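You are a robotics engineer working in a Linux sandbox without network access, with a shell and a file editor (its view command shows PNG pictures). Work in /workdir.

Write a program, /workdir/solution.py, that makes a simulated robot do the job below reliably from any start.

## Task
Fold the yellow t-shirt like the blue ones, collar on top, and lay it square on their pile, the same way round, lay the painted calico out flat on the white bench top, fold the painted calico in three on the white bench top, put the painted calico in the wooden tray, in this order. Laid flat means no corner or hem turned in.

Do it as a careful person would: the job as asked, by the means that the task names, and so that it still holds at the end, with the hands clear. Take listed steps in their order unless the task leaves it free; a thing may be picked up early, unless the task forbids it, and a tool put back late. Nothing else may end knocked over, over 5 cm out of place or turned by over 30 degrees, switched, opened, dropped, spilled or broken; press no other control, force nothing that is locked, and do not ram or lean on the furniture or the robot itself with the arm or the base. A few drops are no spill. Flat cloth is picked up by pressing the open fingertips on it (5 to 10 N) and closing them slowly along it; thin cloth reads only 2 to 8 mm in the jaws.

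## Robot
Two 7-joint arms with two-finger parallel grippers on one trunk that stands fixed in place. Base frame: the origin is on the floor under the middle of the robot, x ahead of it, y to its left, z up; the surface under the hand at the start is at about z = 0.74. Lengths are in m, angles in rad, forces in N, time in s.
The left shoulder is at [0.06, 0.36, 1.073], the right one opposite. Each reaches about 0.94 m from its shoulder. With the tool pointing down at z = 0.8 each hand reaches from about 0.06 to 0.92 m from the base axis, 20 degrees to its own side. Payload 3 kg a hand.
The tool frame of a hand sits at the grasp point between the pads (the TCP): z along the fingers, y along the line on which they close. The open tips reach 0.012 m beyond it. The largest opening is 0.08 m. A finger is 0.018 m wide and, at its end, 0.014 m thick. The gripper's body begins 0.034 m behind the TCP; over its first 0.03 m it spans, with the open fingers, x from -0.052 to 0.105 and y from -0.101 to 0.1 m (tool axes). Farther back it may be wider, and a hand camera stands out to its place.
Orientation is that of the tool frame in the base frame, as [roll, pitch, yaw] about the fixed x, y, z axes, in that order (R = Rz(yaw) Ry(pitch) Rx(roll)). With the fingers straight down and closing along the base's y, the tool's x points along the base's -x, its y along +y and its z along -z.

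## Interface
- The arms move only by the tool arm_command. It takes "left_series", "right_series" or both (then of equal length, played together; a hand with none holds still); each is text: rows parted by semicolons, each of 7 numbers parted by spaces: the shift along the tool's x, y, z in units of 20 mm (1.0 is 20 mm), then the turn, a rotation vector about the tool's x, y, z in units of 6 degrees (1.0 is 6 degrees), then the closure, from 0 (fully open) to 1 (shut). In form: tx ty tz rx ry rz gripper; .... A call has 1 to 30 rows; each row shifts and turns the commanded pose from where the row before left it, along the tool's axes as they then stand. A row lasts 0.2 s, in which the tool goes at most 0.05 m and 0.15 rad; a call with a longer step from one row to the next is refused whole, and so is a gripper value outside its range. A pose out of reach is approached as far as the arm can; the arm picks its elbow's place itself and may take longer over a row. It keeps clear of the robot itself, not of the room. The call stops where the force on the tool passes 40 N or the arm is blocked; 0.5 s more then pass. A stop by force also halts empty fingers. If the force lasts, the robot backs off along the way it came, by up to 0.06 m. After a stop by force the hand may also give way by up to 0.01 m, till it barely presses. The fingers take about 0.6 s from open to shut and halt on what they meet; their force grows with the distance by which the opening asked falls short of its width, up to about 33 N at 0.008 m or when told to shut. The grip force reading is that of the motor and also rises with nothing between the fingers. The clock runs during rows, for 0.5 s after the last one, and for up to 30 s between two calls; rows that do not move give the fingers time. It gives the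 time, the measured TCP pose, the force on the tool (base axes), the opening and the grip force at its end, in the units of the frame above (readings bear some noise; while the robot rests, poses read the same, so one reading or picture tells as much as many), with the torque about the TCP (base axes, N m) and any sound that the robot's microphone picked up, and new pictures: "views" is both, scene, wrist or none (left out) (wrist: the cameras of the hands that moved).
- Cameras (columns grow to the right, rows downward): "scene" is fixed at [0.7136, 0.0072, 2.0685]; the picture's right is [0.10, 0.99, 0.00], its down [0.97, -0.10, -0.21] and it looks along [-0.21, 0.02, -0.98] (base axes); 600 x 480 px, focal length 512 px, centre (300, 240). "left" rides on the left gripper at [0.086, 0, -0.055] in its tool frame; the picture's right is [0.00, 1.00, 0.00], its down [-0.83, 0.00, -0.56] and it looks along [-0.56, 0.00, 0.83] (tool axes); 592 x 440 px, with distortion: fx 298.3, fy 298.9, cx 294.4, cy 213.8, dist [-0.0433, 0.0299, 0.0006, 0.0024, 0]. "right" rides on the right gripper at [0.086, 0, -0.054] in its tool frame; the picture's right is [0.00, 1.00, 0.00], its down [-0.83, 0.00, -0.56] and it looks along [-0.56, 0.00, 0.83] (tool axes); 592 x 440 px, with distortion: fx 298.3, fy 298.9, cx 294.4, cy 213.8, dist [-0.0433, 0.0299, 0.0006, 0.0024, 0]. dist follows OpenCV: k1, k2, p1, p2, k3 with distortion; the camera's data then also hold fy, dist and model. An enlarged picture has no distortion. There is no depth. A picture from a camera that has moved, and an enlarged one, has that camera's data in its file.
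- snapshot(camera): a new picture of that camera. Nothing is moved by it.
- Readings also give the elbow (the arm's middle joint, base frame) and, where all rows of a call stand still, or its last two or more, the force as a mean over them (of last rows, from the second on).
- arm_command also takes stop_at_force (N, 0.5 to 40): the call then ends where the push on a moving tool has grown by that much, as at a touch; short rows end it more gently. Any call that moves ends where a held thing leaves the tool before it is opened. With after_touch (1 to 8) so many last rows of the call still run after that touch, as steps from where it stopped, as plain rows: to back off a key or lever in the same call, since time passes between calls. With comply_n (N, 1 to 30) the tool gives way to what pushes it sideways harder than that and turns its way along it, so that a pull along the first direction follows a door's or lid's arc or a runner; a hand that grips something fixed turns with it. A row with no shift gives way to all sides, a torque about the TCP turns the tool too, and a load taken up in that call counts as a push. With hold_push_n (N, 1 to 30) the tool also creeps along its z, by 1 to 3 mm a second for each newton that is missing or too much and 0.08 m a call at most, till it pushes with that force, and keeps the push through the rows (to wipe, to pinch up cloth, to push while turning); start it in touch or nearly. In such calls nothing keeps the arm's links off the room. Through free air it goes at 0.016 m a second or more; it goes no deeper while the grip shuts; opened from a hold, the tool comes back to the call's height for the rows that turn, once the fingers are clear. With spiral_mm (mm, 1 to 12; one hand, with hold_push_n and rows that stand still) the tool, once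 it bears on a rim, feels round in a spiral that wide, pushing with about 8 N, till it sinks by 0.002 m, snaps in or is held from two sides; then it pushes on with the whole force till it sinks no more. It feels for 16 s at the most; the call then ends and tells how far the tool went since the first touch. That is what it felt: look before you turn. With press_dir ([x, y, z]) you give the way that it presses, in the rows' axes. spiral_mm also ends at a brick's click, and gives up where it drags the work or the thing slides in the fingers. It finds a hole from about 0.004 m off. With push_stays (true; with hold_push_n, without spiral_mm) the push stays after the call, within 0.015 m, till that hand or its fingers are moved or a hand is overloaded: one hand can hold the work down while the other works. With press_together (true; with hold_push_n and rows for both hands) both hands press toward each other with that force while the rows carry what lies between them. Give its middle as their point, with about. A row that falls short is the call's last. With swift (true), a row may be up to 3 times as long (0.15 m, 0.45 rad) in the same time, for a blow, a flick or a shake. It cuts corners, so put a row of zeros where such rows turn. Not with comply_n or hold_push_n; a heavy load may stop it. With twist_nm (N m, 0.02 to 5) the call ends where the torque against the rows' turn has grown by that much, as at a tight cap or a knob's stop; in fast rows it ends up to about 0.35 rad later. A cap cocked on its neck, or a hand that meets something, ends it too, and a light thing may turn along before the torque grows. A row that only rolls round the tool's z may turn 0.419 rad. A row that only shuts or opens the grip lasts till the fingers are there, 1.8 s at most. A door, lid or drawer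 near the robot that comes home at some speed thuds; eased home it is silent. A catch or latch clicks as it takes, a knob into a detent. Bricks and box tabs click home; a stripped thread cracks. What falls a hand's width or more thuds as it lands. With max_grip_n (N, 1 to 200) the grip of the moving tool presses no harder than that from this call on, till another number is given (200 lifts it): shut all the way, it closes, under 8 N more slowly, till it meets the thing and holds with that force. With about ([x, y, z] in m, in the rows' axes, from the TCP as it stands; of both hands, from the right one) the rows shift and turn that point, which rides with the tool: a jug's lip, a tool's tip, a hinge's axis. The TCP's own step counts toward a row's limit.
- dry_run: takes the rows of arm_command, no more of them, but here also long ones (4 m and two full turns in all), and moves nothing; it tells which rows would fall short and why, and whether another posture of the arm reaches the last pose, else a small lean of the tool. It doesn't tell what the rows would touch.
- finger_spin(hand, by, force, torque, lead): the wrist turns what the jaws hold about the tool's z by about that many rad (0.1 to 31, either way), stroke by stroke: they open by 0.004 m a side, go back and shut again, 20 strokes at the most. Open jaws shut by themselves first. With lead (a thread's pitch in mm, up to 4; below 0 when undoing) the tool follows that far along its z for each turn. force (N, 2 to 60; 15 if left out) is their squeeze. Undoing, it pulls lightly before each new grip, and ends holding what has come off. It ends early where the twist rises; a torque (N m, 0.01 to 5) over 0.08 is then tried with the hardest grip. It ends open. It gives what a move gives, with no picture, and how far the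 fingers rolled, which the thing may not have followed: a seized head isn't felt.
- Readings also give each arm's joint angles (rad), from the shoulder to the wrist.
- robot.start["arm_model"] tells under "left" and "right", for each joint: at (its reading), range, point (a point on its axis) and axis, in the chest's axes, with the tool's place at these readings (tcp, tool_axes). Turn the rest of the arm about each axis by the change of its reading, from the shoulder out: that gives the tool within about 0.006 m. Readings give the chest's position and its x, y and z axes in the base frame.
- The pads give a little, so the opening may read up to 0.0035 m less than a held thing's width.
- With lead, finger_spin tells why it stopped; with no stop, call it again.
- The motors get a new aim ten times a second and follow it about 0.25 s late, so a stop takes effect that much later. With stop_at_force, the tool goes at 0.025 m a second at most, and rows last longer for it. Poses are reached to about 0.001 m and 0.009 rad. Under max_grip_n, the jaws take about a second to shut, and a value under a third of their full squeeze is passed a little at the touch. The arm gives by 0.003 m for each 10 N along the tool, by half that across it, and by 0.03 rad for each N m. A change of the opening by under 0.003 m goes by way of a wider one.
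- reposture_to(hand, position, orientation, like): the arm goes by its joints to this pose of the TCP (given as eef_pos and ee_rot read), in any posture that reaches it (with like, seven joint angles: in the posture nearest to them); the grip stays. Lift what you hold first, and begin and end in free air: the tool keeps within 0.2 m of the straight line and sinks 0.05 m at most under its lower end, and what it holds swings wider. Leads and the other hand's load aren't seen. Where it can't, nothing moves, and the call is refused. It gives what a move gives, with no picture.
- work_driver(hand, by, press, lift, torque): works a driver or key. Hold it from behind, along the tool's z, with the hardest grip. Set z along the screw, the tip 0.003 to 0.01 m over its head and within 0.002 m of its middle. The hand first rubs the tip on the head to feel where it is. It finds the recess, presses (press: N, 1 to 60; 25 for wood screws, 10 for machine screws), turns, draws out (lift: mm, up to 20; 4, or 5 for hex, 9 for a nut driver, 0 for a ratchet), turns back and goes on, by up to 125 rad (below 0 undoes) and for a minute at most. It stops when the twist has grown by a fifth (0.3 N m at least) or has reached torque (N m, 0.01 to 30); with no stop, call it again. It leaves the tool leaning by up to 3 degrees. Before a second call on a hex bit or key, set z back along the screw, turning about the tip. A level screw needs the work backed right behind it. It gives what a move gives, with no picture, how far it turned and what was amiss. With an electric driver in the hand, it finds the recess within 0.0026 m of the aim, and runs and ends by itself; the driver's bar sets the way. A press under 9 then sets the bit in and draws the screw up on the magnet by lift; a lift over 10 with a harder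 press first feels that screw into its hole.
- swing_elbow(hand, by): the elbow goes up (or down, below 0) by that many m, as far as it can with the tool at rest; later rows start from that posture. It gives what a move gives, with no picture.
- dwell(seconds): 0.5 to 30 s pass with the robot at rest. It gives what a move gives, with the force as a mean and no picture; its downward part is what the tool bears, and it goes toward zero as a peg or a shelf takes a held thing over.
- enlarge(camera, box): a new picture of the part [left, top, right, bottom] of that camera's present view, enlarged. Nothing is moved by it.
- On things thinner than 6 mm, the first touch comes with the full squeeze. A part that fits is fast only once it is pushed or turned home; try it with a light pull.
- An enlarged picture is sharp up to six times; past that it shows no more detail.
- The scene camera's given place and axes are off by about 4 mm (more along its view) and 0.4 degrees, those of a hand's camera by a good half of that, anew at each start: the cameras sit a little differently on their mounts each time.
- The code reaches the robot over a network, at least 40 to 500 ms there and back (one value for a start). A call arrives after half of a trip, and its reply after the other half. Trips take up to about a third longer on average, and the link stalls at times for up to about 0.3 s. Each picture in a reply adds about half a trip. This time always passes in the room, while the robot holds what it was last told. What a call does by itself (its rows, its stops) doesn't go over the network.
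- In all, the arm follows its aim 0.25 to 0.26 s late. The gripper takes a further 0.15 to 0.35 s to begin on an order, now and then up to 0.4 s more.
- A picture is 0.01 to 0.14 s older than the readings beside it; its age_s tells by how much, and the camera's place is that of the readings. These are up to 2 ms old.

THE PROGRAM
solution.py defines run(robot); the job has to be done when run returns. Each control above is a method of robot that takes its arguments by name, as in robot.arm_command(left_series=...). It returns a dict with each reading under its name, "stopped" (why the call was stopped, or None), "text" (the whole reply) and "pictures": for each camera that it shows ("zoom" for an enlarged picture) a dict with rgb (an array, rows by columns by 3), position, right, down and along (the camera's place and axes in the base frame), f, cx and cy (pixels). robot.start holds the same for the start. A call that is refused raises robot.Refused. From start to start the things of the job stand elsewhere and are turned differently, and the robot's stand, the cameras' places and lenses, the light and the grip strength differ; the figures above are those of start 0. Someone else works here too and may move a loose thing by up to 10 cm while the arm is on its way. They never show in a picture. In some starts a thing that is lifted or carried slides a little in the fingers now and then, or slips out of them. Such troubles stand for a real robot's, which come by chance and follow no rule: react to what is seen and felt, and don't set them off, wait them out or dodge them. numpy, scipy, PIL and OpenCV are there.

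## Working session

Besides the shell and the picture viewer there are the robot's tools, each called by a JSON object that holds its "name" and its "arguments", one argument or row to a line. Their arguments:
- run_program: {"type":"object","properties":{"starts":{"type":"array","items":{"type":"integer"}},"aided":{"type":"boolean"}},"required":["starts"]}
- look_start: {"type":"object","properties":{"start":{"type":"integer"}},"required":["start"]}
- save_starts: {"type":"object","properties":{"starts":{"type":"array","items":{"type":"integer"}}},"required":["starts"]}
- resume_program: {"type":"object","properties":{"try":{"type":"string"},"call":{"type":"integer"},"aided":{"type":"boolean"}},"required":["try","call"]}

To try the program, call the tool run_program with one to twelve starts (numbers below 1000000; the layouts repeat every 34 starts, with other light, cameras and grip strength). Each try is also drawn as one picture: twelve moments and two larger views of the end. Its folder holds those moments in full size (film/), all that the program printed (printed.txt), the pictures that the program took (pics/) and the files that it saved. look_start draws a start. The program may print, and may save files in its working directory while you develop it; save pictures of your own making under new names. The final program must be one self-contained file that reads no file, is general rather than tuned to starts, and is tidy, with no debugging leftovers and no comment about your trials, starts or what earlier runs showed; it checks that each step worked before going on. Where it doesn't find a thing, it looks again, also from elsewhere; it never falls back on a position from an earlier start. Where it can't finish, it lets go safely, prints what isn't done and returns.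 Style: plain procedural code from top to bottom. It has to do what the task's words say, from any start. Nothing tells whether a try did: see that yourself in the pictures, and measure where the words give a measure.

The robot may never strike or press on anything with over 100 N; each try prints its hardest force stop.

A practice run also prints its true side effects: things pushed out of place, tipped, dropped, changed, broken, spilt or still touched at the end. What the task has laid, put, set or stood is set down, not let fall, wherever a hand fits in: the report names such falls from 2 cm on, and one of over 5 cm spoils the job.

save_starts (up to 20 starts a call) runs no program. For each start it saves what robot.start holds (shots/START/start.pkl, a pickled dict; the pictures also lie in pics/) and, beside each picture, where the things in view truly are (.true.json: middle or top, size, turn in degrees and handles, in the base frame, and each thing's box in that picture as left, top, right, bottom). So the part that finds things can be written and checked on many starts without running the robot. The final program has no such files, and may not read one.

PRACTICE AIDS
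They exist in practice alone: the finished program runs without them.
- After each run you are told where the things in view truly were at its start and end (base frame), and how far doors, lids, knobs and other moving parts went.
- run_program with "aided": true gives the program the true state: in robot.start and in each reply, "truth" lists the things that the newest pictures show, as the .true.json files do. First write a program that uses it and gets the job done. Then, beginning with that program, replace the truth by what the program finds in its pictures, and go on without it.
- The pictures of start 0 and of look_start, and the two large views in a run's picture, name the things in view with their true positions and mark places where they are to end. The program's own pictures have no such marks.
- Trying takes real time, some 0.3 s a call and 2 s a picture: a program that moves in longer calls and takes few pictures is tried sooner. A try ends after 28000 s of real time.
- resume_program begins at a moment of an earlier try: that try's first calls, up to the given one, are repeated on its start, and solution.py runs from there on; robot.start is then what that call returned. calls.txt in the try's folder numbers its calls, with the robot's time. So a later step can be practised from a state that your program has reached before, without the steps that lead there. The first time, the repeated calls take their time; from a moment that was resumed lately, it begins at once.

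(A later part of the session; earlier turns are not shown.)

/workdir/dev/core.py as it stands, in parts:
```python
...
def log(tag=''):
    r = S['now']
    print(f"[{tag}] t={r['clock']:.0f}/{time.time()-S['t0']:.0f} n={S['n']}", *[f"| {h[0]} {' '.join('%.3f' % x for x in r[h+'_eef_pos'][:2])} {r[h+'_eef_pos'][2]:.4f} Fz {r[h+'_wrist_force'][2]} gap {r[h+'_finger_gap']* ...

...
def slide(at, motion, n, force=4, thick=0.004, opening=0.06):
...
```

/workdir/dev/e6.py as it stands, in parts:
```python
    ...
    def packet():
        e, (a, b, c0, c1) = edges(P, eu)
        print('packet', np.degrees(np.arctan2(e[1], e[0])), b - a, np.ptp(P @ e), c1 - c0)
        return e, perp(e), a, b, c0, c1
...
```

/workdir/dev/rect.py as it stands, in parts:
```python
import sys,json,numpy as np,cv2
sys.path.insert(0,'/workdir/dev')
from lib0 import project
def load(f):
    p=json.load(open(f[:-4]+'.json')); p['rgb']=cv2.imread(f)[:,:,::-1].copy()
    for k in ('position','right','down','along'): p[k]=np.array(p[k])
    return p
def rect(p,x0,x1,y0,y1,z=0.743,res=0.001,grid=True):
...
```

{"name": "run_program", "arguments": {
  "starts": [0,13,19,7,20,28,4,18,33,1,2,25],
  "aided": true
}}

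```text
start 0: the program ran to its end; ended at 175 s after 51 calls; force stops 0; side effects: none; picture: runs/012_start0/film.png
truly, at the start (base frame, m): yellow t-shirt middle [0.478, 0.02, 0.742]; painted calico middle [0.676, -0.444, 0.741]; white bench top top [0.547, 0.0, 0.74], turned -90.0 degrees; calico tray top [0.384, 0.477, 0.745], turned -3.0 degrees; folded blue t-shirt middle [0.354, -0.372, 0.771], turned -93.0 degrees; folded blue t-shirt middle [0.353, -0.371, 0.75], turned -95.0 degrees
truly, at the end (base frame, m): yellow t-shirt middle [0.339, -0.375, 0.794]; painted calico middle [0.676, -0.444, 0.741]; white bench top top [0.547, 0.0, 0.74], turned -90.0 degrees; calico tray top [0.384, 0.477, 0.745], turned -3.0 degrees

start 13: the program ran to its end; ended at 171 s after 51 calls; force stops 0; side effects: none; picture: runs/012_start13/film.png
truly, at the start (base frame, m): yellow t-shirt middle [0.478, 0.02, 0.742]; painted calico middle [0.652, -0.435, 0.741]; white bench top top [0.547, 0.0, 0.74], turned -90.0 degrees; folded blue t-shirt middle [0.35, -0.357, 0.771], turned -89.0 degrees; folded blue t-shirt middle [0.348, -0.354, 0.75], turned -92.0 degrees
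truly, at the end (base frame, m): yellow t-shirt middle [0.387, -0.361, 0.794]; painted calico middle [0.652, -0.435, 0.741]; white bench top top [0.547, 0.0, 0.74], turned -90.0 degrees; calico tray top [0.446, 0.476, 0.745], turned -178.0 degrees

start 19: the program ran to its end; ended at 192 s after 56 calls; force stops 0; side effects: none; picture: runs/012_start19/film.png
truly, at the start (base frame, m): yellow t-shirt middle [0.528, 0.07, 0.742]; painted calico middle [0.724, -0.364, 0.741]; white bench top top [0.597, 0.05, 0.74], turned -90.0 degrees; calico tray top [0.494, 0.529, 0.745], turned 2.0 degrees; folded blue t-shirt middle [0.402, -0.321, 0.771], turned -89.0 degrees; folded blue t-shirt middle [0.4, -0.317, 0.75], turned -91.0 degrees; wooden tray middle [0.494, 0.529, 0.752], turned 2.0 degrees
truly, at the end (base frame, m): yellow t-shirt middle [0.394, -0.324, 0.793]; painted calico middle [0.724, -0.364, 0.741]; white bench top top [0.597, 0.05, 0.74], turned -90.0 degrees; calico tray top [0.494, 0.529, 0.745], turned 2.0 degrees

start 7: the program ran to its end; ended at 213 s after 61 calls; force stops 0; side effects: none; picture: runs/012_start7/film.png
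truly, at the start (base frame, m): yellow t-shirt middle [0.578, 0.24, 0.742]; painted calico middle [0.752, -0.198, 0.741]; white bench top top [0.647, 0.2, 0.74], turned -90.0 degrees; calico tray top [0.517, 0.625, 0.745], turned 0.0 degrees; folded blue t-shirt middle [0.451, -0.167, 0.771], turned -91.0 degrees; wooden tray middle [0.517, 0.625, 0.752], turned 0.0 degrees
truly, at the end (base frame, m): yellow t-shirt middle [0.439, -0.173, 0.794]; painted calico middle [0.752, -0.198, 0.741]; white bench top top [0.647, 0.2, 0.74], turned -90.0 degrees; calico tray top [0.517, 0.625, 0.745], turned 0.0 degrees

start 20: the program ran to its end; ended at 221 s after 65 calls; force stops 0; side effects: none; picture: runs/012_start20/film.png
truly, at the start (base frame, m): yellow t-shirt middle [0.443, 0.133, 0.742]; painted calico middle [0.65, -0.325, 0.741]; white bench top top [0.547, 0.1, 0.74], turned -90.0 degrees; calico tray top [0.417, 0.525, 0.745], turned 0.0 degrees; folded blue t-shirt middle [0.353, -0.249, 0.771], turned -85.0 degrees; folded blue t-shirt middle [0.354, -0.243, 0.75], turned -88.0 degrees; wooden tray middle [0.417, 0.525, 0.752], turned 0.0 degrees
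truly, at the end (base frame, m): yellow t-shirt middle [0.331, -0.226, 0.786]; painted calico middle [0.65, -0.325, 0.741]; white bench top top [0.547, 0.1, 0.74], turned -90.0 degrees; calico tray top [0.417, 0.525, 0.745], turned 0.0 degrees

start 28: the program ran to its end; ended at 189 s after 56 calls; force stops 0; side effects: none; picture: runs/012_start28/film.png
truly, at the start (base frame, m): yellow t-shirt middle [0.586, 0.185, 0.742]; painted calico middle [0.738, -0.236, 0.741]; white bench top top [0.647, 0.15, 0.74], turned -90.0 degrees; calico tray top [0.517, 0.575, 0.745], turned 0.0 degrees; folded blue t-shirt middle [0.452, -0.241, 0.771], turned -91.0 degrees; folded blue t-shirt middle [0.45, -0.24, 0.75], turned -94.0 degrees; wooden tray middle [0.517, 0.575, 0.752], turned 0.0 degrees
truly, at the end (base frame, m): yellow t-shirt middle [0.446, -0.239, 0.794]; painted calico middle [0.74, -0.234, 0.741]; white bench top top [0.647, 0.15, 0.74], turned -90.0 degrees; calico tray top [0.517, 0.575, 0.745], turned 0.0 degrees

start 4: the program ran to its end; ended at 174 s after 53 calls; force stops 0; side effects: none; picture: runs/012_start4/film.png
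truly, at the start (base frame, m): yellow t-shirt middle [0.512, 0.134, 0.742]; painted calico middle [0.712, -0.326, 0.741]; white bench top top [0.597, 0.1, 0.74], turned -90.0 degrees; calico tray top [0.467, 0.525, 0.745], turned 0.0 degrees; folded blue t-shirt middle [0.404, -0.272, 0.771], turned -86.0 degrees; folded blue t-shirt middle [0.404, -0.267, 0.75], turned -89.0 degrees; wooden tray middle [0.467, 0.525, 0.752], turned 0.0 degrees
truly, at the end (base frame, m): yellow t-shirt middle [0.802, 0.52, 0.768]; painted calico middle [0.467, 0.54, 0.756]; white bench top top [0.597, 0.1, 0.74], turned -90.0 degrees; calico tray top [0.467, 0.525, 0.745], turned 0.0 degrees

start 18: the program ran to its end; ended at 224 s after 65 calls; force stops 0; side effects: none; picture: runs/012_start18/film.png
truly, at the start (base frame, m): yellow t-shirt middle [0.458, 0.136, 0.742]; painted calico middle [0.694, -0.327, 0.741]; white bench top top [0.547, 0.1, 0.74], turned -90.0 degrees; calico tray top [0.417, 0.525, 0.745], turned 0.0 degrees; folded blue t-shirt middle [0.357, -0.261, 0.771], turned -89.0 degrees; folded blue t-shirt middle [0.356, -0.258, 0.75], turned -91.0 degrees; wooden tray middle [0.417, 0.525, 0.752], turned 0.0 degrees
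truly, at the end (base frame, m): yellow t-shirt middle [0.803, 0.513, 0.77]; painted calico middle [0.447, 0.548, 0.761]; white bench top top [0.547, 0.1, 0.74], turned -90.0 degrees; calico tray top [0.417, 0.525, 0.745], turned 0.0 degrees

start 33: the program ran to its end; ended at 191 s after 53 calls; force stops 0; side effects: none; picture: runs/012_start33/film.png
truly, at the start (base frame, m): yellow t-shirt middle [0.561, 0.131, 0.742]; painted calico middle [0.766, -0.333, 0.741]; white bench top top [0.647, 0.1, 0.74], turned -90.0 degrees; calico tray top [0.517, 0.525, 0.745], turned 0.0 degrees; folded blue t-shirt middle [0.455, -0.263, 0.771], turned -89.0 degrees; folded blue t-shirt middle [0.453, -0.26, 0.75], turned -91.0 degrees; wooden tray middle [0.517, 0.525, 0.752], turned 0.0 degrees
truly, at the end (base frame, m): yellow t-shirt middle [0.8, 0.512, 0.767]; painted calico middle [0.538, 0.537, 0.76]; white bench top top [0.647, 0.1, 0.74], turned -90.0 degrees; calico tray top [0.517, 0.525, 0.745], turned 0.0 degrees

start 1: the program ran to its end; ended at 227 s after 68 calls; force stops 0; side effects: none; picture: runs/012_start1/film.png
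truly, at the start (base frame, m): yellow t-shirt middle [0.587, 0.088, 0.742]; painted calico middle [0.722, -0.366, 0.751]; white bench top top [0.647, 0.05, 0.74], turned -90.0 degrees; calico tray top [0.517, 0.475, 0.745], turned 0.0 degrees; folded blue t-shirt middle [0.453, -0.261, 0.771], turned -87.0 degrees; wooden tray middle [0.517, 0.475, 0.752], turned 0.0 degrees
truly, at the end (base frame, m): yellow t-shirt middle [0.797, 0.476, 0.768]; painted calico middle [0.491, 0.016, 0.744]; white bench top top [0.647, 0.05, 0.74], turned -90.0 degrees; calico tray top [0.517, 0.475, 0.745], turned 0.0 degrees

start 2: the program ran to its end; ended at 211 s after 59 calls; force stops 0; side effects: none; picture: runs/012_start2/film.png
truly, at the start (base frame, m): yellow t-shirt middle [0.528, 0.02, 0.742]; painted calico middle [0.672, -0.416, 0.751]; white bench top top [0.597, 0.0, 0.74], turned -90.0 degrees; calico tray top [0.732, 0.457, 0.745], turned 2.0 degrees; folded blue t-shirt middle [0.397, -0.367, 0.771], turned -89.0 degrees; folded blue t-shirt middle [0.395, -0.364, 0.75], turned -92.0 degrees; wooden tray middle [0.732, 0.457, 0.752], turned 2.0 degrees
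truly, at the end (base frame, m): yellow t-shirt middle [0.793, 0.458, 0.769]; painted calico middle [0.758, 0.387, 0.777]; white bench top top [0.597, 0.0, 0.74], turned -90.0 degrees; calico tray top [0.732, 0.457, 0.745], turned 2.0 degrees

start 25: the program ran to its end; ended at 215 s after 65 calls; force stops 0; side effects: none; picture: runs/012_start25/film.png
truly, at the start (base frame, m): yellow t-shirt middle [0.561, 0.028, 0.742]; painted calico middle [0.722, -0.416, 0.751]; white bench top top [0.647, 0.0, 0.74], turned -90.0 degrees; calico tray top [0.517, 0.425, 0.745], turned 0.0 degrees; folded blue t-shirt middle [0.448, -0.338, 0.771], turned -90.0 degrees; folded blue t-shirt middle [0.447, -0.336, 0.75], turned -93.0 degrees; wooden tray middle [0.517, 0.425, 0.752], turned 0.0 degrees
truly, at the end (base frame, m): yellow t-shirt middle [0.799, 0.422, 0.766]; painted calico middle [0.533, 0.431, 0.756]; white bench top top [0.647, 0.0, 0.74], turned -90.0 degrees; calico tray top [0.517, 0.425, 0.745], turned 0.0 degrees
```

```bash
cd /workdir; cat > dev/lg.sh <<'E'
#!/bin/bash
r=$1; shift
for s in "$@"; do echo "=== $s"; cut -c1-150 /workdir/runs/${r}_start$s/log.txt | grep -v 'POSTURE\|shoved\|^{\|edge shift [a-z]* -\?0.00[0-5]' | sed 's/t=[0-9]*\/[0-9]* n=[0-9]* //; s/ Fz \([-0-9.]*\) gap/ F\1 g/g'; done
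E
chmod +x dev/lg.sh; dev/lg.sh 012 0 13 20 | grep -v 'folded\|lifted\|over'; for s in 19 7 28; do grep 'strip\|packet\|spun\|pile\|laid\|squared\|REACH\|STOP\|end' runs/012_start$s/log.txt | cut -c1-100; done
fs=""; gs=""; for s in 0 13 19 7 20 28; do fs="$fs $(ls runs/012_start$s/pics/*zoom.png | tail -2 | head -1)"; gs="$gs $(ls runs/012_start$s/pics/*zoom.png | tail -1)"; done
cat > dev/rc.py <<'E'
# rectified crops centred on what each zoom picture shows: rc.py out cols halfx halfy z res files
import sys,numpy as np,cv2
sys.path.insert(0,'/workdir/dev')
from rect import load,rect
out,cols,hx,hy,z,res=sys.argv[1],int(sys.argv[2]),*map(float,sys.argv[3:7]); ims=[]
for f in sys.argv[7:]:
    p=load(f); H,W=p['rgb'].shape[:2]
    d=p['along']+p['right']*(W/2-p['cx'])/p['f']+p['down']*(H/2-p['cy'])/p['f']; c=p['position']+d*(0.74-p['position'][2])/d[2]
    im=rect(p,c[0]-hx,c[0]+hx,c[1]-hy,c[1]+hy,z,res)[:int(2*hx/res)-1,:int(2*hy/res)-1].copy()
    cv2.putText(im,f.split('/')[1][4:]+' '+f.split('/')[-1][:3],(30,25),0,0.5,(255,0,0)); ims.append(im)
while len(ims)%cols: ims.append(ims[0]*0)
cv2.imwrite(out,np.vstack([np.hstack(ims[i:i+cols]) for i in range(0,len(ims),cols)])[:,:,::-1])
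E
python3 dev/rc.py /tmp/a.png 6 0.18 0.15 0.79 0.001 $fs $gs
```

```text
=== 0
frame [ 0.     0.246 -0.143  0.187  0.164]
[pinched] | l 0.569 0.261 0.7546 F6.3 g 2.8 gf 10 | r 0.268 0.179 0.7546 F8.3 g 3.6 gf 33
frame [ 0.     0.241 -0.128  0.13   0.092]
frame [ 0.186  0.31  -0.071  0.186  0.091]
[pinched] | l 0.633 -0.145 0.7545 F5.8 g 2.8 gf 16 | r 0.333 -0.067 0.7545 F9.9 g 2.4 gf 31
frame [ 0.904  0.311 -0.017  0.168  0.019]
strip [0.524 0.088 2.851 0.429 0.443 0.182 0.188]
[pinched] | l 0.322 0.144 0.7562 F5.5 g 3.1 gf 32 | r 0.318 0.011 0.7560 F7.1 g 3.5 gf 33
packet [0.615 0.089 4.637 0.215 0.227 0.184 0.193]
spun [0.516 0.048 1.327 0.214 0.226 0.184 0.192]
[pinched] | l 0.616 0.116 0.7614 F7.1 g 7.5 gf 16 | r 0.618 -0.015 0.7617 F7.1 g 8.0 gf 15
[draped] | l 0.272 -0.298 0.8156 F1.9 g 5.3 gf 32 | r 0.265 -0.433 0.8123 F1.5 g 7.1 gf 11
[released] | l 0.272 -0.298 0.9029 F-0.7 g 40.5 gf 0 | r 0.309 -0.435 0.9027 F0.1 g 39.6 gf 0
pile [ 0.353 -0.369 -3.165]
laid [ 0.353 -0.382 -1.534  0.233  0.244  0.186  0.195]
squared [ 0.351 -0.378  0.242  0.236  0.248  0.188  0.197]
[end] t=175/1698 n=50
=== 13
frame [-0.084  0.25  -0.145  0.185  0.163]
[pinched] | l 0.576 0.259 0.7546 F5.6 g 3.8 gf 9 | r 0.271 0.178 0.7543 F8.1 g 2.7 gf 16
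frame [-0.817  0.243 -0.123  0.131  0.087]
frame [-0.387  0.308 -0.07   0.184  0.088]
[pinched] | l 0.631 -0.149 0.7544 F6.7 g 3.2 gf 9 | r 0.330 -0.066 0.7545 F5.6 g 2.1 gf 34
frame [ 0.52   0.308 -0.016  0.161  0.011]
strip [0.521 0.078 1.524 0.428 0.442 0.174 0.18 ]
edge shift left 0.0065
edge shift right 0.0065
[pinched] | l 0.311 0.143 0.7563 F6.1 g 4.1 gf 33 | r 0.313 0.005 0.7560 F6.8 g 2.9 gf 34
packet [0.615 0.082 2.645 0.21  0.219 0.181 0.183]
spun [0.527 0.047 2.948 0.208 0.22  0.18  0.183]
[pinched] | l 0.611 0.116 0.7614 F6.7 g 8.2 gf 16 | r 0.621 -0.016 0.7608 F7.7 g 7.7 gf 13
[draped] | l 0.314 -0.285 0.8103 F1.8 g 7.8 gf 15 | r 0.315 -0.423 0.8087 F2.3 g 6.7 gf 10
[released] | l 0.300 -0.286 0.9019 F0.2 g 39.6 gf 0 | r 0.324 -0.423 0.8978 F-0.5 g 39.6 gf 0
pile [ 0.35  -0.357 -0.58 ]
laid [ 0.387 -0.364 -2.099  0.208  0.242  0.174  0.184]
STOP stopped in row 13 (right hand): the arm was blocked (arm near the robot's body); the commanded pose is now the measured one
squared [ 0.385 -0.363 -1.935  0.209  0.241  0.177  0.186]
[end] t=171/1663 n=50
=== 20
frame [ 0.912  0.212 -0.041  0.288  0.163]
REACH right (row 1: the arm would meet the robot's body; short by 0.013 m and 0.0 rad)
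[pinched] | l 0.528 0.375 0.7660 F-0.6 g 0.0 gf 29 | r 0.229 0.285 0.7836 F2.6 g 0.1 gf 30
REACH right (row 2: the arm would meet the robot's body; short by 0.017 m and 0.0 rad)
[pinched] | l 0.534 0.369 0.7545 F9.0 g 5.3 gf 4 | r 0.231 0.279 0.7574 F7.7 g 0.0 gf 30
REACH right (row 1: the arm would meet the robot's body; short by 0.004 m and 0.035 rad)
edge shift left 0.0095
REACH right (row 2: the arm would meet the robot's body; short by 0.018 m and 0.0 rad)
[pinched] | l 0.529 0.376 0.7545 F7.3 g 3.3 gf 38 | r 0.232 0.280 0.7666 F5.5 g 0.0 gf 30
frame [ 3.195  0.219 -0.047  0.283  0.163]
frame [2.15  0.316 0.029 0.354 0.159]
edge shift left 0.0075
[pinched] | l 0.638 -0.027 0.7544 F7.9 g 2.7 gf 17 | r 0.336 0.051 0.7543 F6.9 g 2.7 gf 17
frame [2.556 0.314 0.086 0.337 0.084]
strip [0.517 0.238 4.059 0.426 0.449 0.251 0.326]
strip [ 0.519  0.04  -0.135  0.427  0.446  0.251  0.33 ]
[pinched] | l 0.317 0.108 0.7546 F6.8 g 3.7 gf 37 | r 0.313 -0.026 0.7564 F7.1 g 3.6 gf 34
packet [ 0.612  0.065 -0.431  0.209  0.225  0.303  0.33 ]
spun [ 0.516  0.042 -3.039  0.208  0.223  0.302  0.328]
[pinched] | l 0.610 0.104 0.7587 F8.0 g 7.0 gf 7 | r 0.604 -0.030 0.7563 F7.9 g 7.2 gf 12
[draped] | l 0.261 -0.189 0.8139 F0.0 g 6.6 gf 6 | r 0.273 -0.324 0.8128 F0.2 g 6.8 gf 11
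[released] | l 0.260 -0.190 0.9041 F-0.6 g 40.8 gf 0 | r 0.316 -0.321 0.9037 F-0.1 g 39.8 gf 0
pile [ 0.352 -0.249  4.614]
laid [ 0.337 -0.238 -0.768  0.217  0.233  0.238  0.259]
squared [ 0.339 -0.239 -0.981  0.217  0.233  0.239  0.259]
[end] t=221/1789 n=64
strip [ 0.527  0.131 -0.655  0.43   0.443  0.177  0.18 ]
strip [ 0.527  0.042 -0.133  0.429  0.441  0.177  0.179]
packet [ 0.617  0.043 -0.826  0.219  0.229  0.179  0.181]
spun [0.508 0.043 2.453 0.219 0.23  0.18  0.184]
pile [ 0.394 -0.318  0.458]
laid [ 0.397 -0.328  3.795  0.235  0.251  0.191  0.206]
squared [ 0.397 -0.326  3.838  0.235  0.251  0.191  0.207]
[end] t=192/1720 n=55
strip [0.548 0.298 1.789 0.432 0.445 0.176 0.186]
strip [0.55  0.097 0.196 0.43  0.444 0.176 0.188]
packet [ 0.636  0.099 -0.769  0.213  0.225  0.183  0.187]
spun [0.519 0.106 3.639 0.212 0.223 0.182 0.185]
pile [ 0.452 -0.166 -1.574]
laid [ 0.457 -0.177  0.335  0.232  0.24   0.177  0.191]
squared [ 0.455 -0.175  0.981  0.232  0.243  0.18   0.193]
[end] t=213/1890 n=60
strip [0.549 0.25  2.206 0.429 0.441 0.177 0.181]
strip [0.549 0.042 0.539 0.429 0.438 0.178 0.183]
packet [0.642 0.041 1.836 0.21  0.222 0.181 0.183]
spun [0.522 0.042 0.58  0.213 0.224 0.181 0.183]
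pile [ 0.45  -0.238 -1.888]
laid [ 0.457 -0.24  -3.401  0.227  0.238  0.184  0.199]
squared [ 0.456 -0.24  -3.04   0.227  0.237  0.185  0.198]
[end] t=189/1777 n=55
```

View /tmp/a.png

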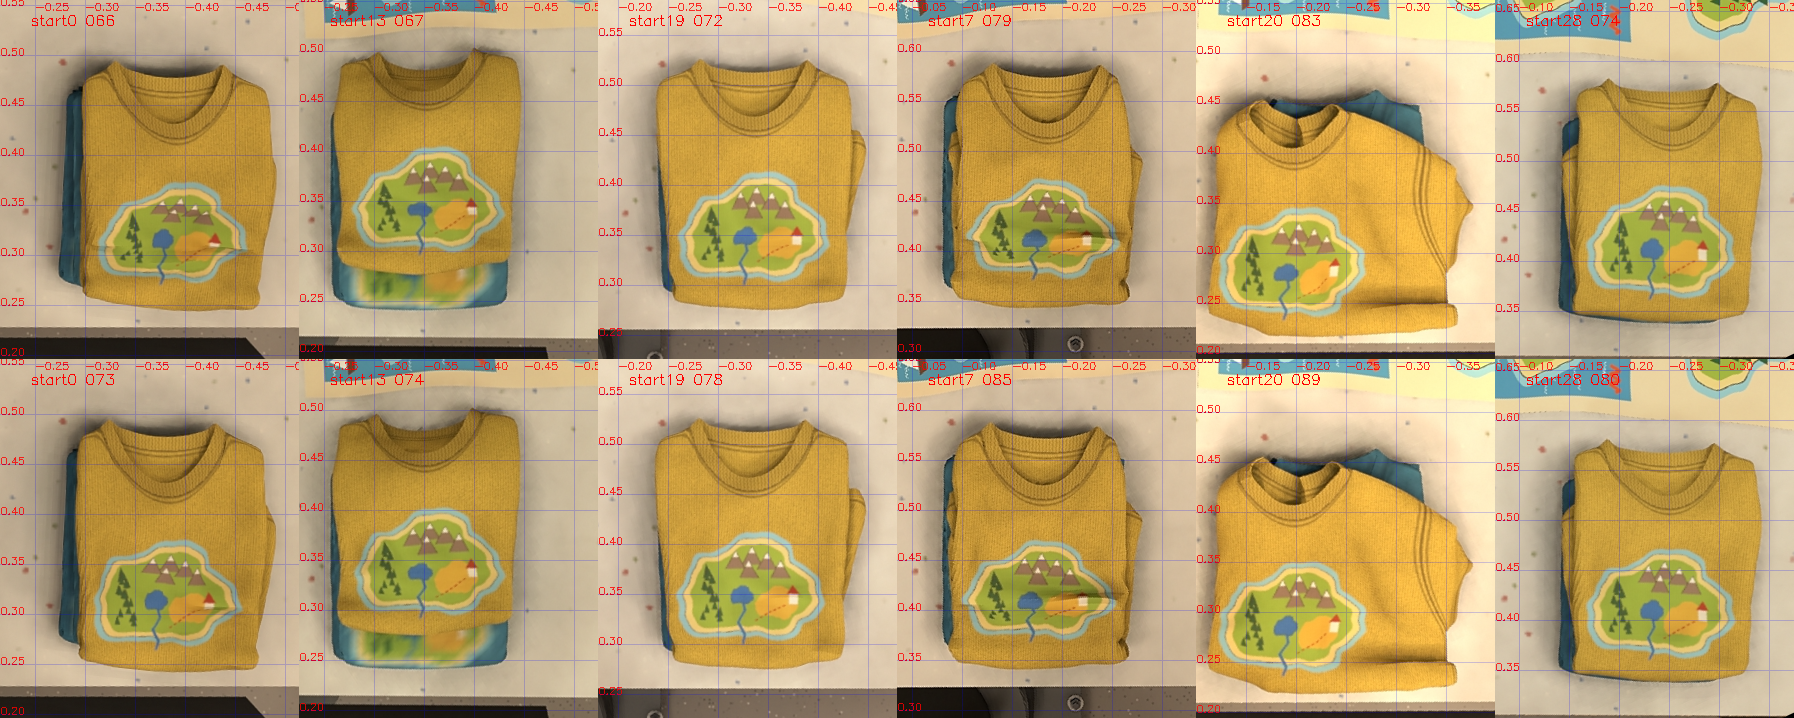

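```bash
cd /workdir
dev/lg.sh 012 4 18 33 | grep -v 'lifted\|over\]'; 
fs=""; for s in 4 18 33; do fs="$fs $(ls runs/012_start$s/pics/*zoom.png | tail -5)"; done;  python3 dev/rc.py /tmp/a.png 5 0.3 0.36 0.742 0.0018 $fs
```

```text
=== 4
edge shift left None
[pinched] | l 0.539 0.146 0.7547 F8.8 g 3.3 gf 40
calico [ 0.713 -0.326 94.193  0.418  0.433  0.267  0.281] 112853
pulled [ 7.04e-01 -5.00e-03  9.00e+01  4.17e-01  4.31e-01  2.66e-01  2.80e-01] 112445
brought [4.75e-01 6.90e-02 9.00e+01 4.16e-01 4.29e-01 2.65e-01 2.80e-01] 112035
apart 0.23231013753170587
edge shift left None
[pinched] | l 0.584 0.267 0.7538 F8.1 g 1.9 gf 40 | r 0.350 0.261 0.7540 F6.5 g 2.9 gf 11
[folded] | l 0.585 0.050 0.7583 F0.4 g 1.9 gf 40 | r 0.350 0.054 0.7583 F1.2 g 1.9 gf 8
flap [4.8500e-01 1.8000e-02 9.1305e+01 2.6300e-01 2.8400e-01 2.6800e-01
 2.8900e-01] 72227
apart 0.23337613809803462
[pinched] | l 0.607 -0.098 0.7540 F6.9 g 2.2 gf 18 | r 0.377 -0.125 0.7540 F7.0 g 0.0 gf 0
edge shift right 0.0115
edge shift left 0.0145
[pinched] | l 0.611 -0.108 0.7540 F7.6 g 2.6 gf 35 | r 0.377 -0.126 0.7538 F13.4 g 0.0 gf 31
edge shift right 0.0225
edge shift left 0.0205
[pinched] | l 0.609 -0.111 0.7538 F9.0 g 2.4 gf 40 | r 0.376 -0.137 0.7538 F11.8 g 0.1 gf 31
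[folded] | l 0.603 0.110 0.7607 F-0.7 g 0.1 gf 28 | r 0.368 0.130 0.7592 F0.0 g 0.0 gf 31
flap [ 4.9800e-01 -1.0000e-02  8.8183e+01  2.6100e-01  2.8000e-01  2.6500e-01
  2.8500e-01] 70496
edge shift left None
[pinched] | l 0.376 -0.006 0.7544 F7.8 g 3.6 gf 40
[in tray] | l 0.361 0.525 0.7640 F1.2 g 2.7 gf 40
[end] t=174/755 n=52
=== 18
edge shift left None
[pinched] | l 0.481 0.145 0.7546 F7.1 g 3.7 gf 27
calico [ 0.694 -0.327 89.925  0.415  0.43   0.267  0.281] 111397
pulled [6.9400e-01 7.3000e-02 8.9813e+01 4.1600e-01 4.3000e-01 2.6600e-01
 2.8200e-01] 112566
brought [4.7600e-01 7.6000e-02 9.0086e+01 4.1700e-01 4.3300e-01 2.6500e-01
 2.7700e-01] 112093
apart 0.2350332111205467
[pinched] | l 0.587 0.276 0.7539 F6.7 g 0.1 gf 15 | r 0.354 0.276 0.7537 F7.5 g 0.1 gf 21
edge shift right 0.0115
[pinched] | l 0.589 0.265 0.7539 F9.8 g 0.7 gf 2 | r 0.356 0.273 0.7542 F7.1 g 2.5 gf 7
edge shift left None
[pinched] | l 0.590 0.263 0.7538 F10.4 g 2.1 gf 15 | r 0.354 0.265 0.7538 F8.0 g 8.4 gf 4
STOP stopped in row 4 (right hand): the held thing left the tool; the commanded pose is now the measured one
[folded] | l 0.588 0.254 0.7741 F2.1 g 1.9 gf 15 | r 0.353 0.254 0.7738 F1.3 g 0.1 gf 21
flap [ 0.458  0.094 86.559  0.393  0.411  0.267  0.275] 105632
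apart 0.23408001419273322
[pinched] | l 0.564 -0.105 0.7540 F6.9 g 0.0 gf 16 | r 0.330 -0.100 0.7541 F3.9 g 0.0 gf 14
[pinched] | l 0.564 -0.094 0.7539 F9.4 g 1.9 gf 27 | r 0.330 -0.088 0.7541 F3.4 g 0.0 gf 21
edge shift right 0.0105
[pinched] | l 0.566 -0.095 0.7540 F9.0 g 6.0 gf 10 | r 0.328 -0.101 0.7536 F10.0 g 0.3 gf 21
[folded] | l 0.585 0.225 0.7594 F-0.1 g 0.2 gf 19 | r 0.349 0.260 0.7597 F0.5 g 0.0 gf 21
flap [ 0.465  0.089 88.054  0.404  0.423  0.267  0.277] 107982
[pinched] | l 0.339 0.092 0.7539 F5.8 g 0.1 gf 6
[pinched] | l 0.349 0.093 0.7539 F6.8 g 3.6 gf 4
[in tray] | l 0.302 0.524 0.7661 F1.1 g 2.0 gf 27
[end] t=224/852 n=64
=== 33
edge shift left None
[pinched] | l 0.585 0.142 0.7545 F8.5 g 3.8 gf 25
calico [ 0.767 -0.331 93.89   0.416  0.429  0.265  0.279] 111287
pulled [7.540e-01 1.900e-02 8.602e+01 4.150e-01 4.280e-01 2.620e-01 2.810e-01] 110370
brought [ 0.588  0.072 25.572  0.382  0.417  0.249  0.275] 93435
apart 0.23063604047148514
REACH right (row 24: the arm is stretched; short by 0.021 m and 0.0 rad)
edge shift left None
edge shift right 0.0075
REACH right (row 1: the arm is stretched; short by 0.016 m and 0.0 rad)
REACH right (row 7: the arm is stretched; short by 0.0 m and 0.0 rad)
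[pinched] | l 0.713 0.242 0.7718 F-0.8 g 38.0 gf 0 | r 0.775 0.008 0.7985 F0.1 g 37.9 gf 0
[folded] | l 0.507 0.143 0.7599 F-0.2 g 0.0 gf 23 | r 0.651 -0.051 0.7610 F-0.8 g 0.0 gf 24
flap [ 0.588  0.072 25.494  0.382  0.418  0.249  0.275] 93420
apart 0.22532863137833198
edge shift right 0.0125
[pinched] | l 0.353 0.070 0.7539 F8.5 g 0.0 gf 24 | r 0.514 -0.080 0.7542 F7.5 g 0.1 gf 1
edge shift left 0.0115
edge shift right 0.0225
[pinched] | l 0.352 0.069 0.7538 F18.9 g 1.7 gf 31 | r 0.511 -0.081 0.7541 F7.1 g 0.2 gf 14
edge shift left 0.0175
edge shift right 0.0265
[pinched] | l 0.343 0.066 0.7541 F7.7 g 0.0 gf 24 | r 0.508 -0.082 0.7542 F8.5 g 0.0 gf 24
[folded] | l 0.710 0.243 0.7643 F1.8 g 0.0 gf 24 | r 0.727 0.019 0.7616 F-0.5 g 0.0 gf 24
flap [ 0.571  0.067 32.168  0.358  0.41   0.262  0.305] 91419
[pinched] | l 0.509 0.168 0.7540 F5.6 g 2.5 gf 6
[in tray] | l 0.400 0.523 0.7635 F-1.0 g 2.5 gf 5
[end] t=190/800 n=52
```

View /tmp/a.png

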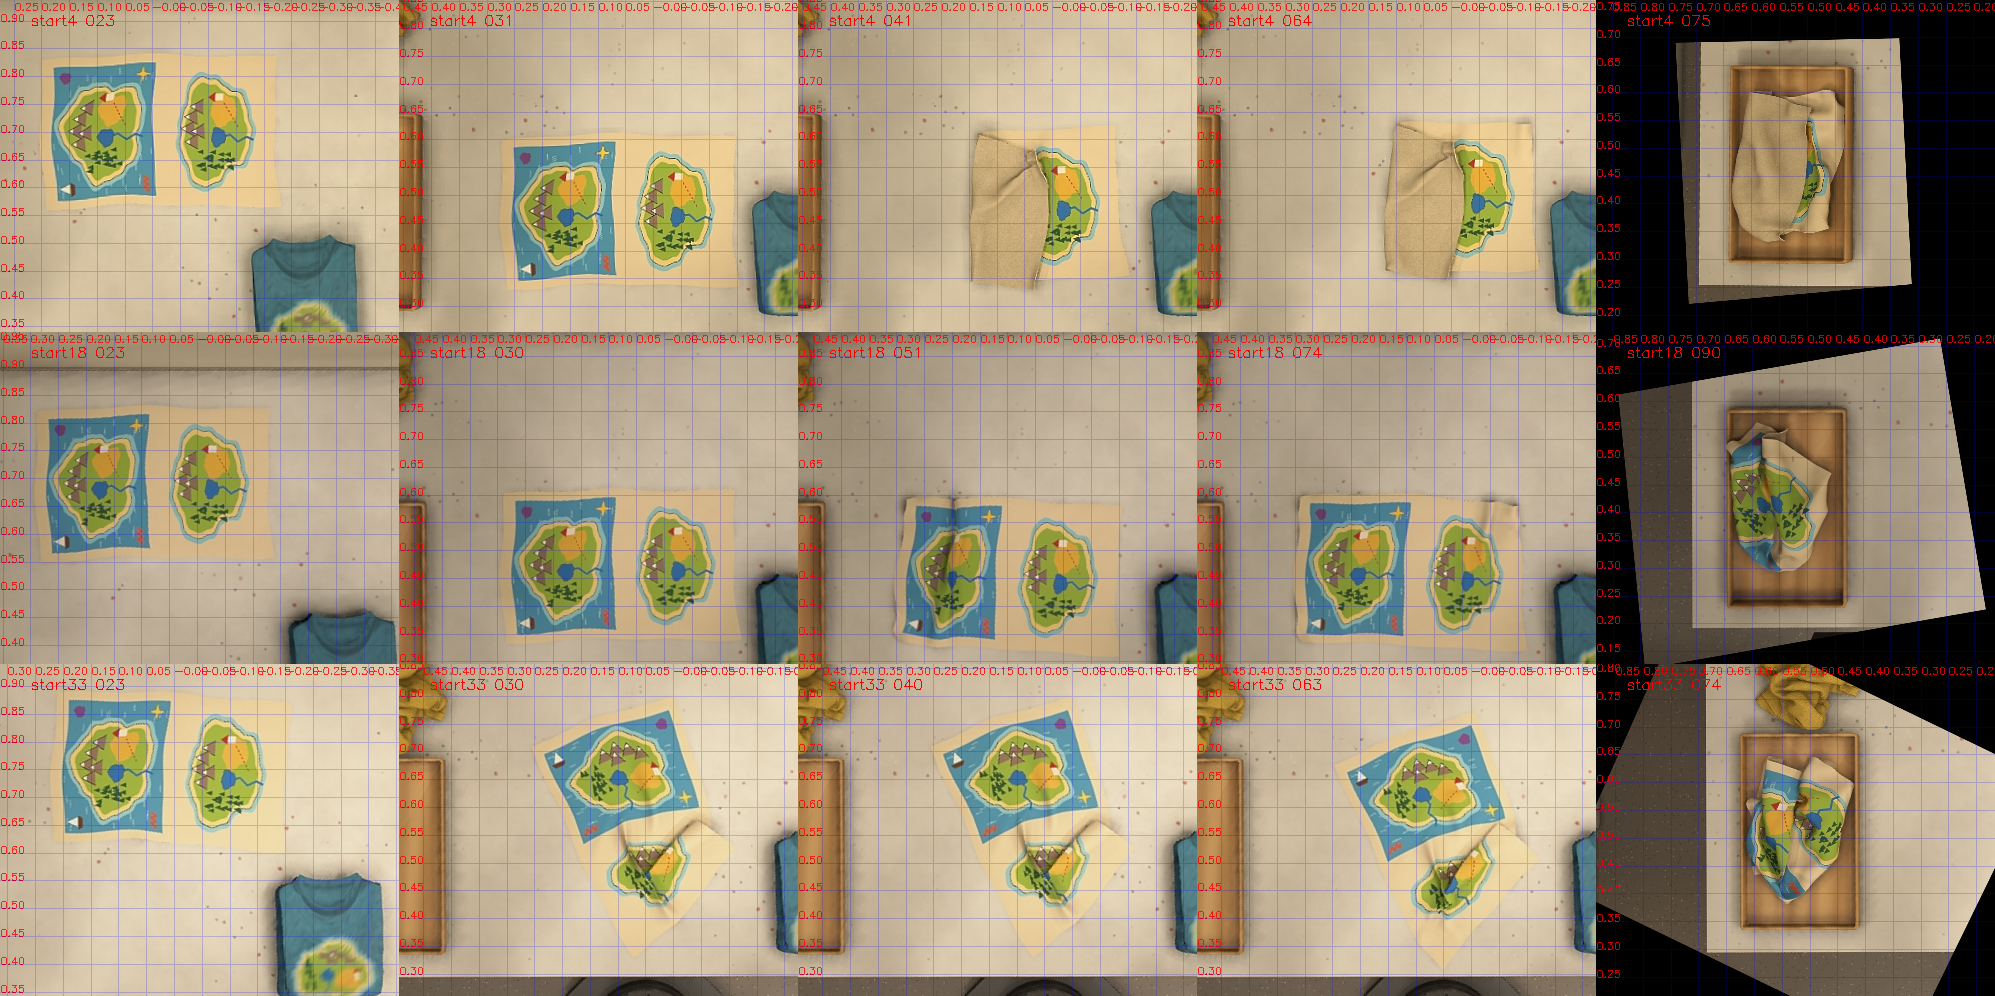

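```bash
cd /workdir && dev/lg.sh 012 1 2 25 | grep -v 'lifted\|over\]' | cut -c1-110; 
fs=""; for s in 1 2 25; do fs="$fs $(ls runs/012_start$s/pics/*zoom.png | sed -n 4,9p)"; done;  python3 dev/rc.py /tmp/a.png 6 0.28 0.3 0.742 0.0018 $fs
```

```text
=== 1
edge shift left None
[pinched] | l 0.608 0.098 0.7548 F7.0 g 3.2 gf 38
calico [ 0.719 -0.37  87.234  0.268  0.281  0.217  0.263] 60033
pulled [ 7.1300e-01 -2.9000e-02  8.4732e+01  3.7900e-01  3.9000e-01  2.5300e-01
  2.6800e-01] 93850
brought [4.9700e-01 7.8000e-02 8.9327e+01 3.9000e-01 4.0600e-01 2.5700e-01
 2.7600e-01] 98439
[stretched] | l 0.402 0.232 0.7542 F3.1 g 29.8 gf 0 | r 0.402 -0.136 0.7541 F1.9 g 30.1 gf 0
stretched [4.9400e-01 6.1000e-02 8.9727e+01 4.1200e-01 4.2800e-01 2.5600e-01
 2.7100e-01] 106668
[stretched] | l 0.568 0.244 0.7539 F2.9 g 29.8 gf 0 | r 0.578 -0.122 0.7538 F4.1 g 30.1 gf 0
stretched [4.9500e-01 5.9000e-02 8.9232e+01 4.1500e-01 4.2900e-01 2.5800e-01
 2.7300e-01] 108154
apart 0.22202994166170423
edge shift left None
[pinched] | l 0.599 0.253 0.7539 F7.3 g 0.3 gf 2 | r 0.381 0.255 0.7539 F6.8 g 2.7 gf 7
edge shift left None
[pinched] | l 0.601 0.246 0.7539 F10.3 g 8.4 gf 28 | r 0.379 0.249 0.7539 F9.1 g 7.9 gf 7
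[folded] | l 0.595 0.049 0.7568 F1.6 g 8.0 gf 28 | r 0.377 0.051 0.7590 F8.8 g 1.7 gf 36
REACH right (row 9: the arm would meet the other arm; short by 0.017 m and 0.0 rad)
REACH right (row 1: the arm would meet the other arm; short by 0.007 m and 0.0 rad)
flap [ 4.8600e-01 -7.1000e-02  8.8351e+01  8.8000e-02  1.8600e-01  2.6700e-01
  2.8200e-01] 30915
apart 0.22802303982356212
REACH right (row 1: the arm would meet the other arm; short by 0.034 m and 0.0 rad)
edge shift right None
REACH right (row 2: the arm would meet the other arm; short by 0.008 m and 0.0 rad)
[pinched] | l 0.606 -0.041 0.7905 F-0.2 g 0.0 gf 29 | r 0.374 -0.012 0.7798 F-0.8 g 0.0 gf 29
REACH right (row 8: the arm would meet the other arm; short by 0.003 m and 0.0 rad)
REACH right (row 1: the arm would meet the other arm; short by 0.037 m and 0.0 rad)
[pinched] | l 0.600 -0.106 0.7539 F8.8 g 1.8 gf 38 | r 0.373 -0.103 0.7538 F20.1 g 0.0 gf 14
edge shift right 0.0085
[pinched] | l 0.600 -0.108 0.7539 F10.0 g 2.4 gf 37 | r 0.373 -0.111 0.7539 F10.2 g 0.0 gf 10
[folded] | l 0.599 -0.084 0.7602 F0.1 g 0.1 gf 30 | r 0.374 -0.066 0.7608 F0.9 g 0.1 gf 30
flap [ 4.9700e-01 -7.0000e-03  8.7132e+01  2.6000e-01  2.7600e-01  2.6400e-01
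  2.7600e-01] 69424
[pinched] | l 0.374 -0.001 0.7540 F6.9 g 0.9 gf 2
STOP stopped in row 2 (left hand): the held thing left the tool; the commanded pose is now the measured one
[in tray] | l 0.399 0.471 0.7655 F-0.3 g 0.3 gf 0
[end] t=227/882 n=67
=== 2
edge shift left None
[pinched] | l 0.553 0.030 0.7547 F5.9 g 3.9 gf 22
calico [ 0.667 -0.42  86.45   0.269  0.279  0.217  0.265] 60198
pulled [6.7200e-01 4.1000e-02 8.7895e+01 3.1700e-01 3.3100e-01 2.3700e-01
 2.7700e-01] 76337
brought [4.7300e-01 5.9000e-02 9.6197e+01 3.3800e-01 3.8800e-01 2.4100e-01
 3.2200e-01] 82939
[stretched] | l 0.539 0.226 0.7538 F3.9 g 30.0 gf 0 | r 0.473 -0.135 0.7541 F5.3 g 29.6 gf 0
stretched [5.0100e-01 4.8000e-02 8.3202e+01 4.0800e-01 4.2600e-01 2.4500e-01
 2.7800e-01] 102322
[stretched] | l 0.619 0.208 0.7538 F3.7 g 30.1 gf 0 | r 0.387 -0.132 0.7540 F2.3 g 29.7 gf 0
stretched [5.0700e-01 4.8000e-02 8.2053e+01 4.1100e-01 4.2900e-01 2.5600e-01
 2.7600e-01] 104940
apart 0.2271478804616655
edge shift right None
edge shift left None
[pinched] | l 0.647 0.225 0.7537 F7.0 g 2.4 gf 2 | r 0.424 0.242 0.7541 F5.8 g 2.6 gf 5
STOP stopped in row 3 (left hand): the held thing left the tool; the commanded pose is now the measured one
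[folded] | l 0.648 0.218 0.7710 F0.4 g 0.1 gf 17 | r 0.421 0.237 0.7684 F1.3 g 2.2 gf 5
flap [5.0400e-01 5.2000e-02 8.2299e+01 4.0500e-01 4.2400e-01 2.6000e-01
 2.7700e-01] 105762
apart 0.22632482827999723
[pinched] | l 0.583 -0.161 0.7557 F8.4 g 8.8 gf 20 | r 0.358 -0.135 0.7539 F4.3 g 0.0 gf 17
edge shift left 0.0145
[pinched] | l 0.581 -0.163 0.7537 F9.8 g 2.8 gf 10 | r 0.359 -0.129 0.7540 F5.8 g 1.5 gf 22
[folded] | l 0.626 0.197 0.7554 F6.8 g 2.3 gf 9 | r 0.403 0.225 0.7576 F0.4 g 1.5 gf 22
flap [ 0.532  0.156 82.259  0.193  0.2    0.265  0.28 ] 51328
[pinched] | l 0.410 0.173 0.7548 F6.9 g 2.8 gf 9
[in tray] | l 0.619 0.451 0.7663 F-0.1 g 2.5 gf 8
[end] t=211/950 n=58
=== 25
edge shift left None
[pinched] | l 0.581 0.038 0.7546 F8.2 g 3.9 gf 23
calico [ 0.713 -0.416 86.66   0.266  0.274  0.216  0.256] 57824
pulled [ 7.0000e-01 -3.5000e-02  7.9183e+01  3.6400e-01  3.7500e-01  2.4800e-01
  2.6600e-01] 88963
brought [4.880e-01 5.700e-02 8.981e+01 3.740e-01 3.830e-01 2.540e-01 2.670e-01] 93577
[pinched] | l 0.365 0.188 0.7540 F3.2 g 2.6 gf 9 | r 0.363 -0.106 0.7540 F3.2 g 2.2 gf 5
[hung] | l 0.635 0.232 1.0183 F-0.7 g 2.6 gf 9 | r 0.634 -0.134 1.0206 F-0.9 g 1.9 gf 4
STOP stopped in row 18 (right hand): the held thing left the tool; the commanded pose is now the measured one
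draped [4.7900e-01 7.6000e-02 9.0366e+01 4.1000e-01 4.2200e-01 2.5700e-01
 2.7000e-01] 106268
apart 0.21631207919316708
edge shift right 0.0065
edge shift left None
[pinched] | l 0.577 0.273 0.7539 F6.3 g 0.0 gf 18 | r 0.361 0.257 0.7555 F6.5 g 6.4 gf 10
edge shift right 0.0105
edge shift left None
[pinched] | l 0.576 0.268 0.7539 F8.4 g 5.6 gf 3 | r 0.360 0.256 0.7540 F7.5 g 6.0 gf 5
STOP stopped in row 3 (left hand): the held thing left the tool; the commanded pose is now the measured one
[folded] | l 0.575 0.262 0.7661 F2.1 g 0.1 gf 18 | r 0.360 0.250 0.7645 F0.9 g 2.1 gf 23
flap [4.7600e-01 8.4000e-02 9.1822e+01 4.0700e-01 4.2000e-01 2.6100e-01
 2.8000e-01] 107649
apart 0.227443485533387
[pinched] | l 0.595 -0.114 0.7542 F6.1 g 0.0 gf 18 | r 0.365 -0.124 0.7543 F6.6 g 9.3 gf 23
edge shift right 0.0065
edge shift left 0.0115
[pinched] | l 0.593 -0.115 0.7539 F8.9 g 2.3 gf 4 | r 0.368 -0.122 0.7541 F3.0 g 2.3 gf 15
STOP stopped in row 3 (left hand): the held thing left the tool; the commanded pose is now the measured one
[folded] | l 0.592 -0.106 0.7745 F2.1 g 0.4 gf 0 | r 0.367 -0.115 0.7777 F0.9 g 2.3 gf 16
flap [4.7600e-01 7.2000e-02 9.0953e+01 4.0600e-01 4.1500e-01 2.6000e-01
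 2.8100e-01] 106602
[pinched] | l 0.357 0.067 0.7540 F5.3 g 0.0 gf 18
[pinched] | l 0.366 0.066 0.7537 F7.9 g 2.9 gf 21
[in tray] | l 0.400 0.423 0.7660 F-0.3 g 2.5 gf 22
[end] t=215/993 n=64
```

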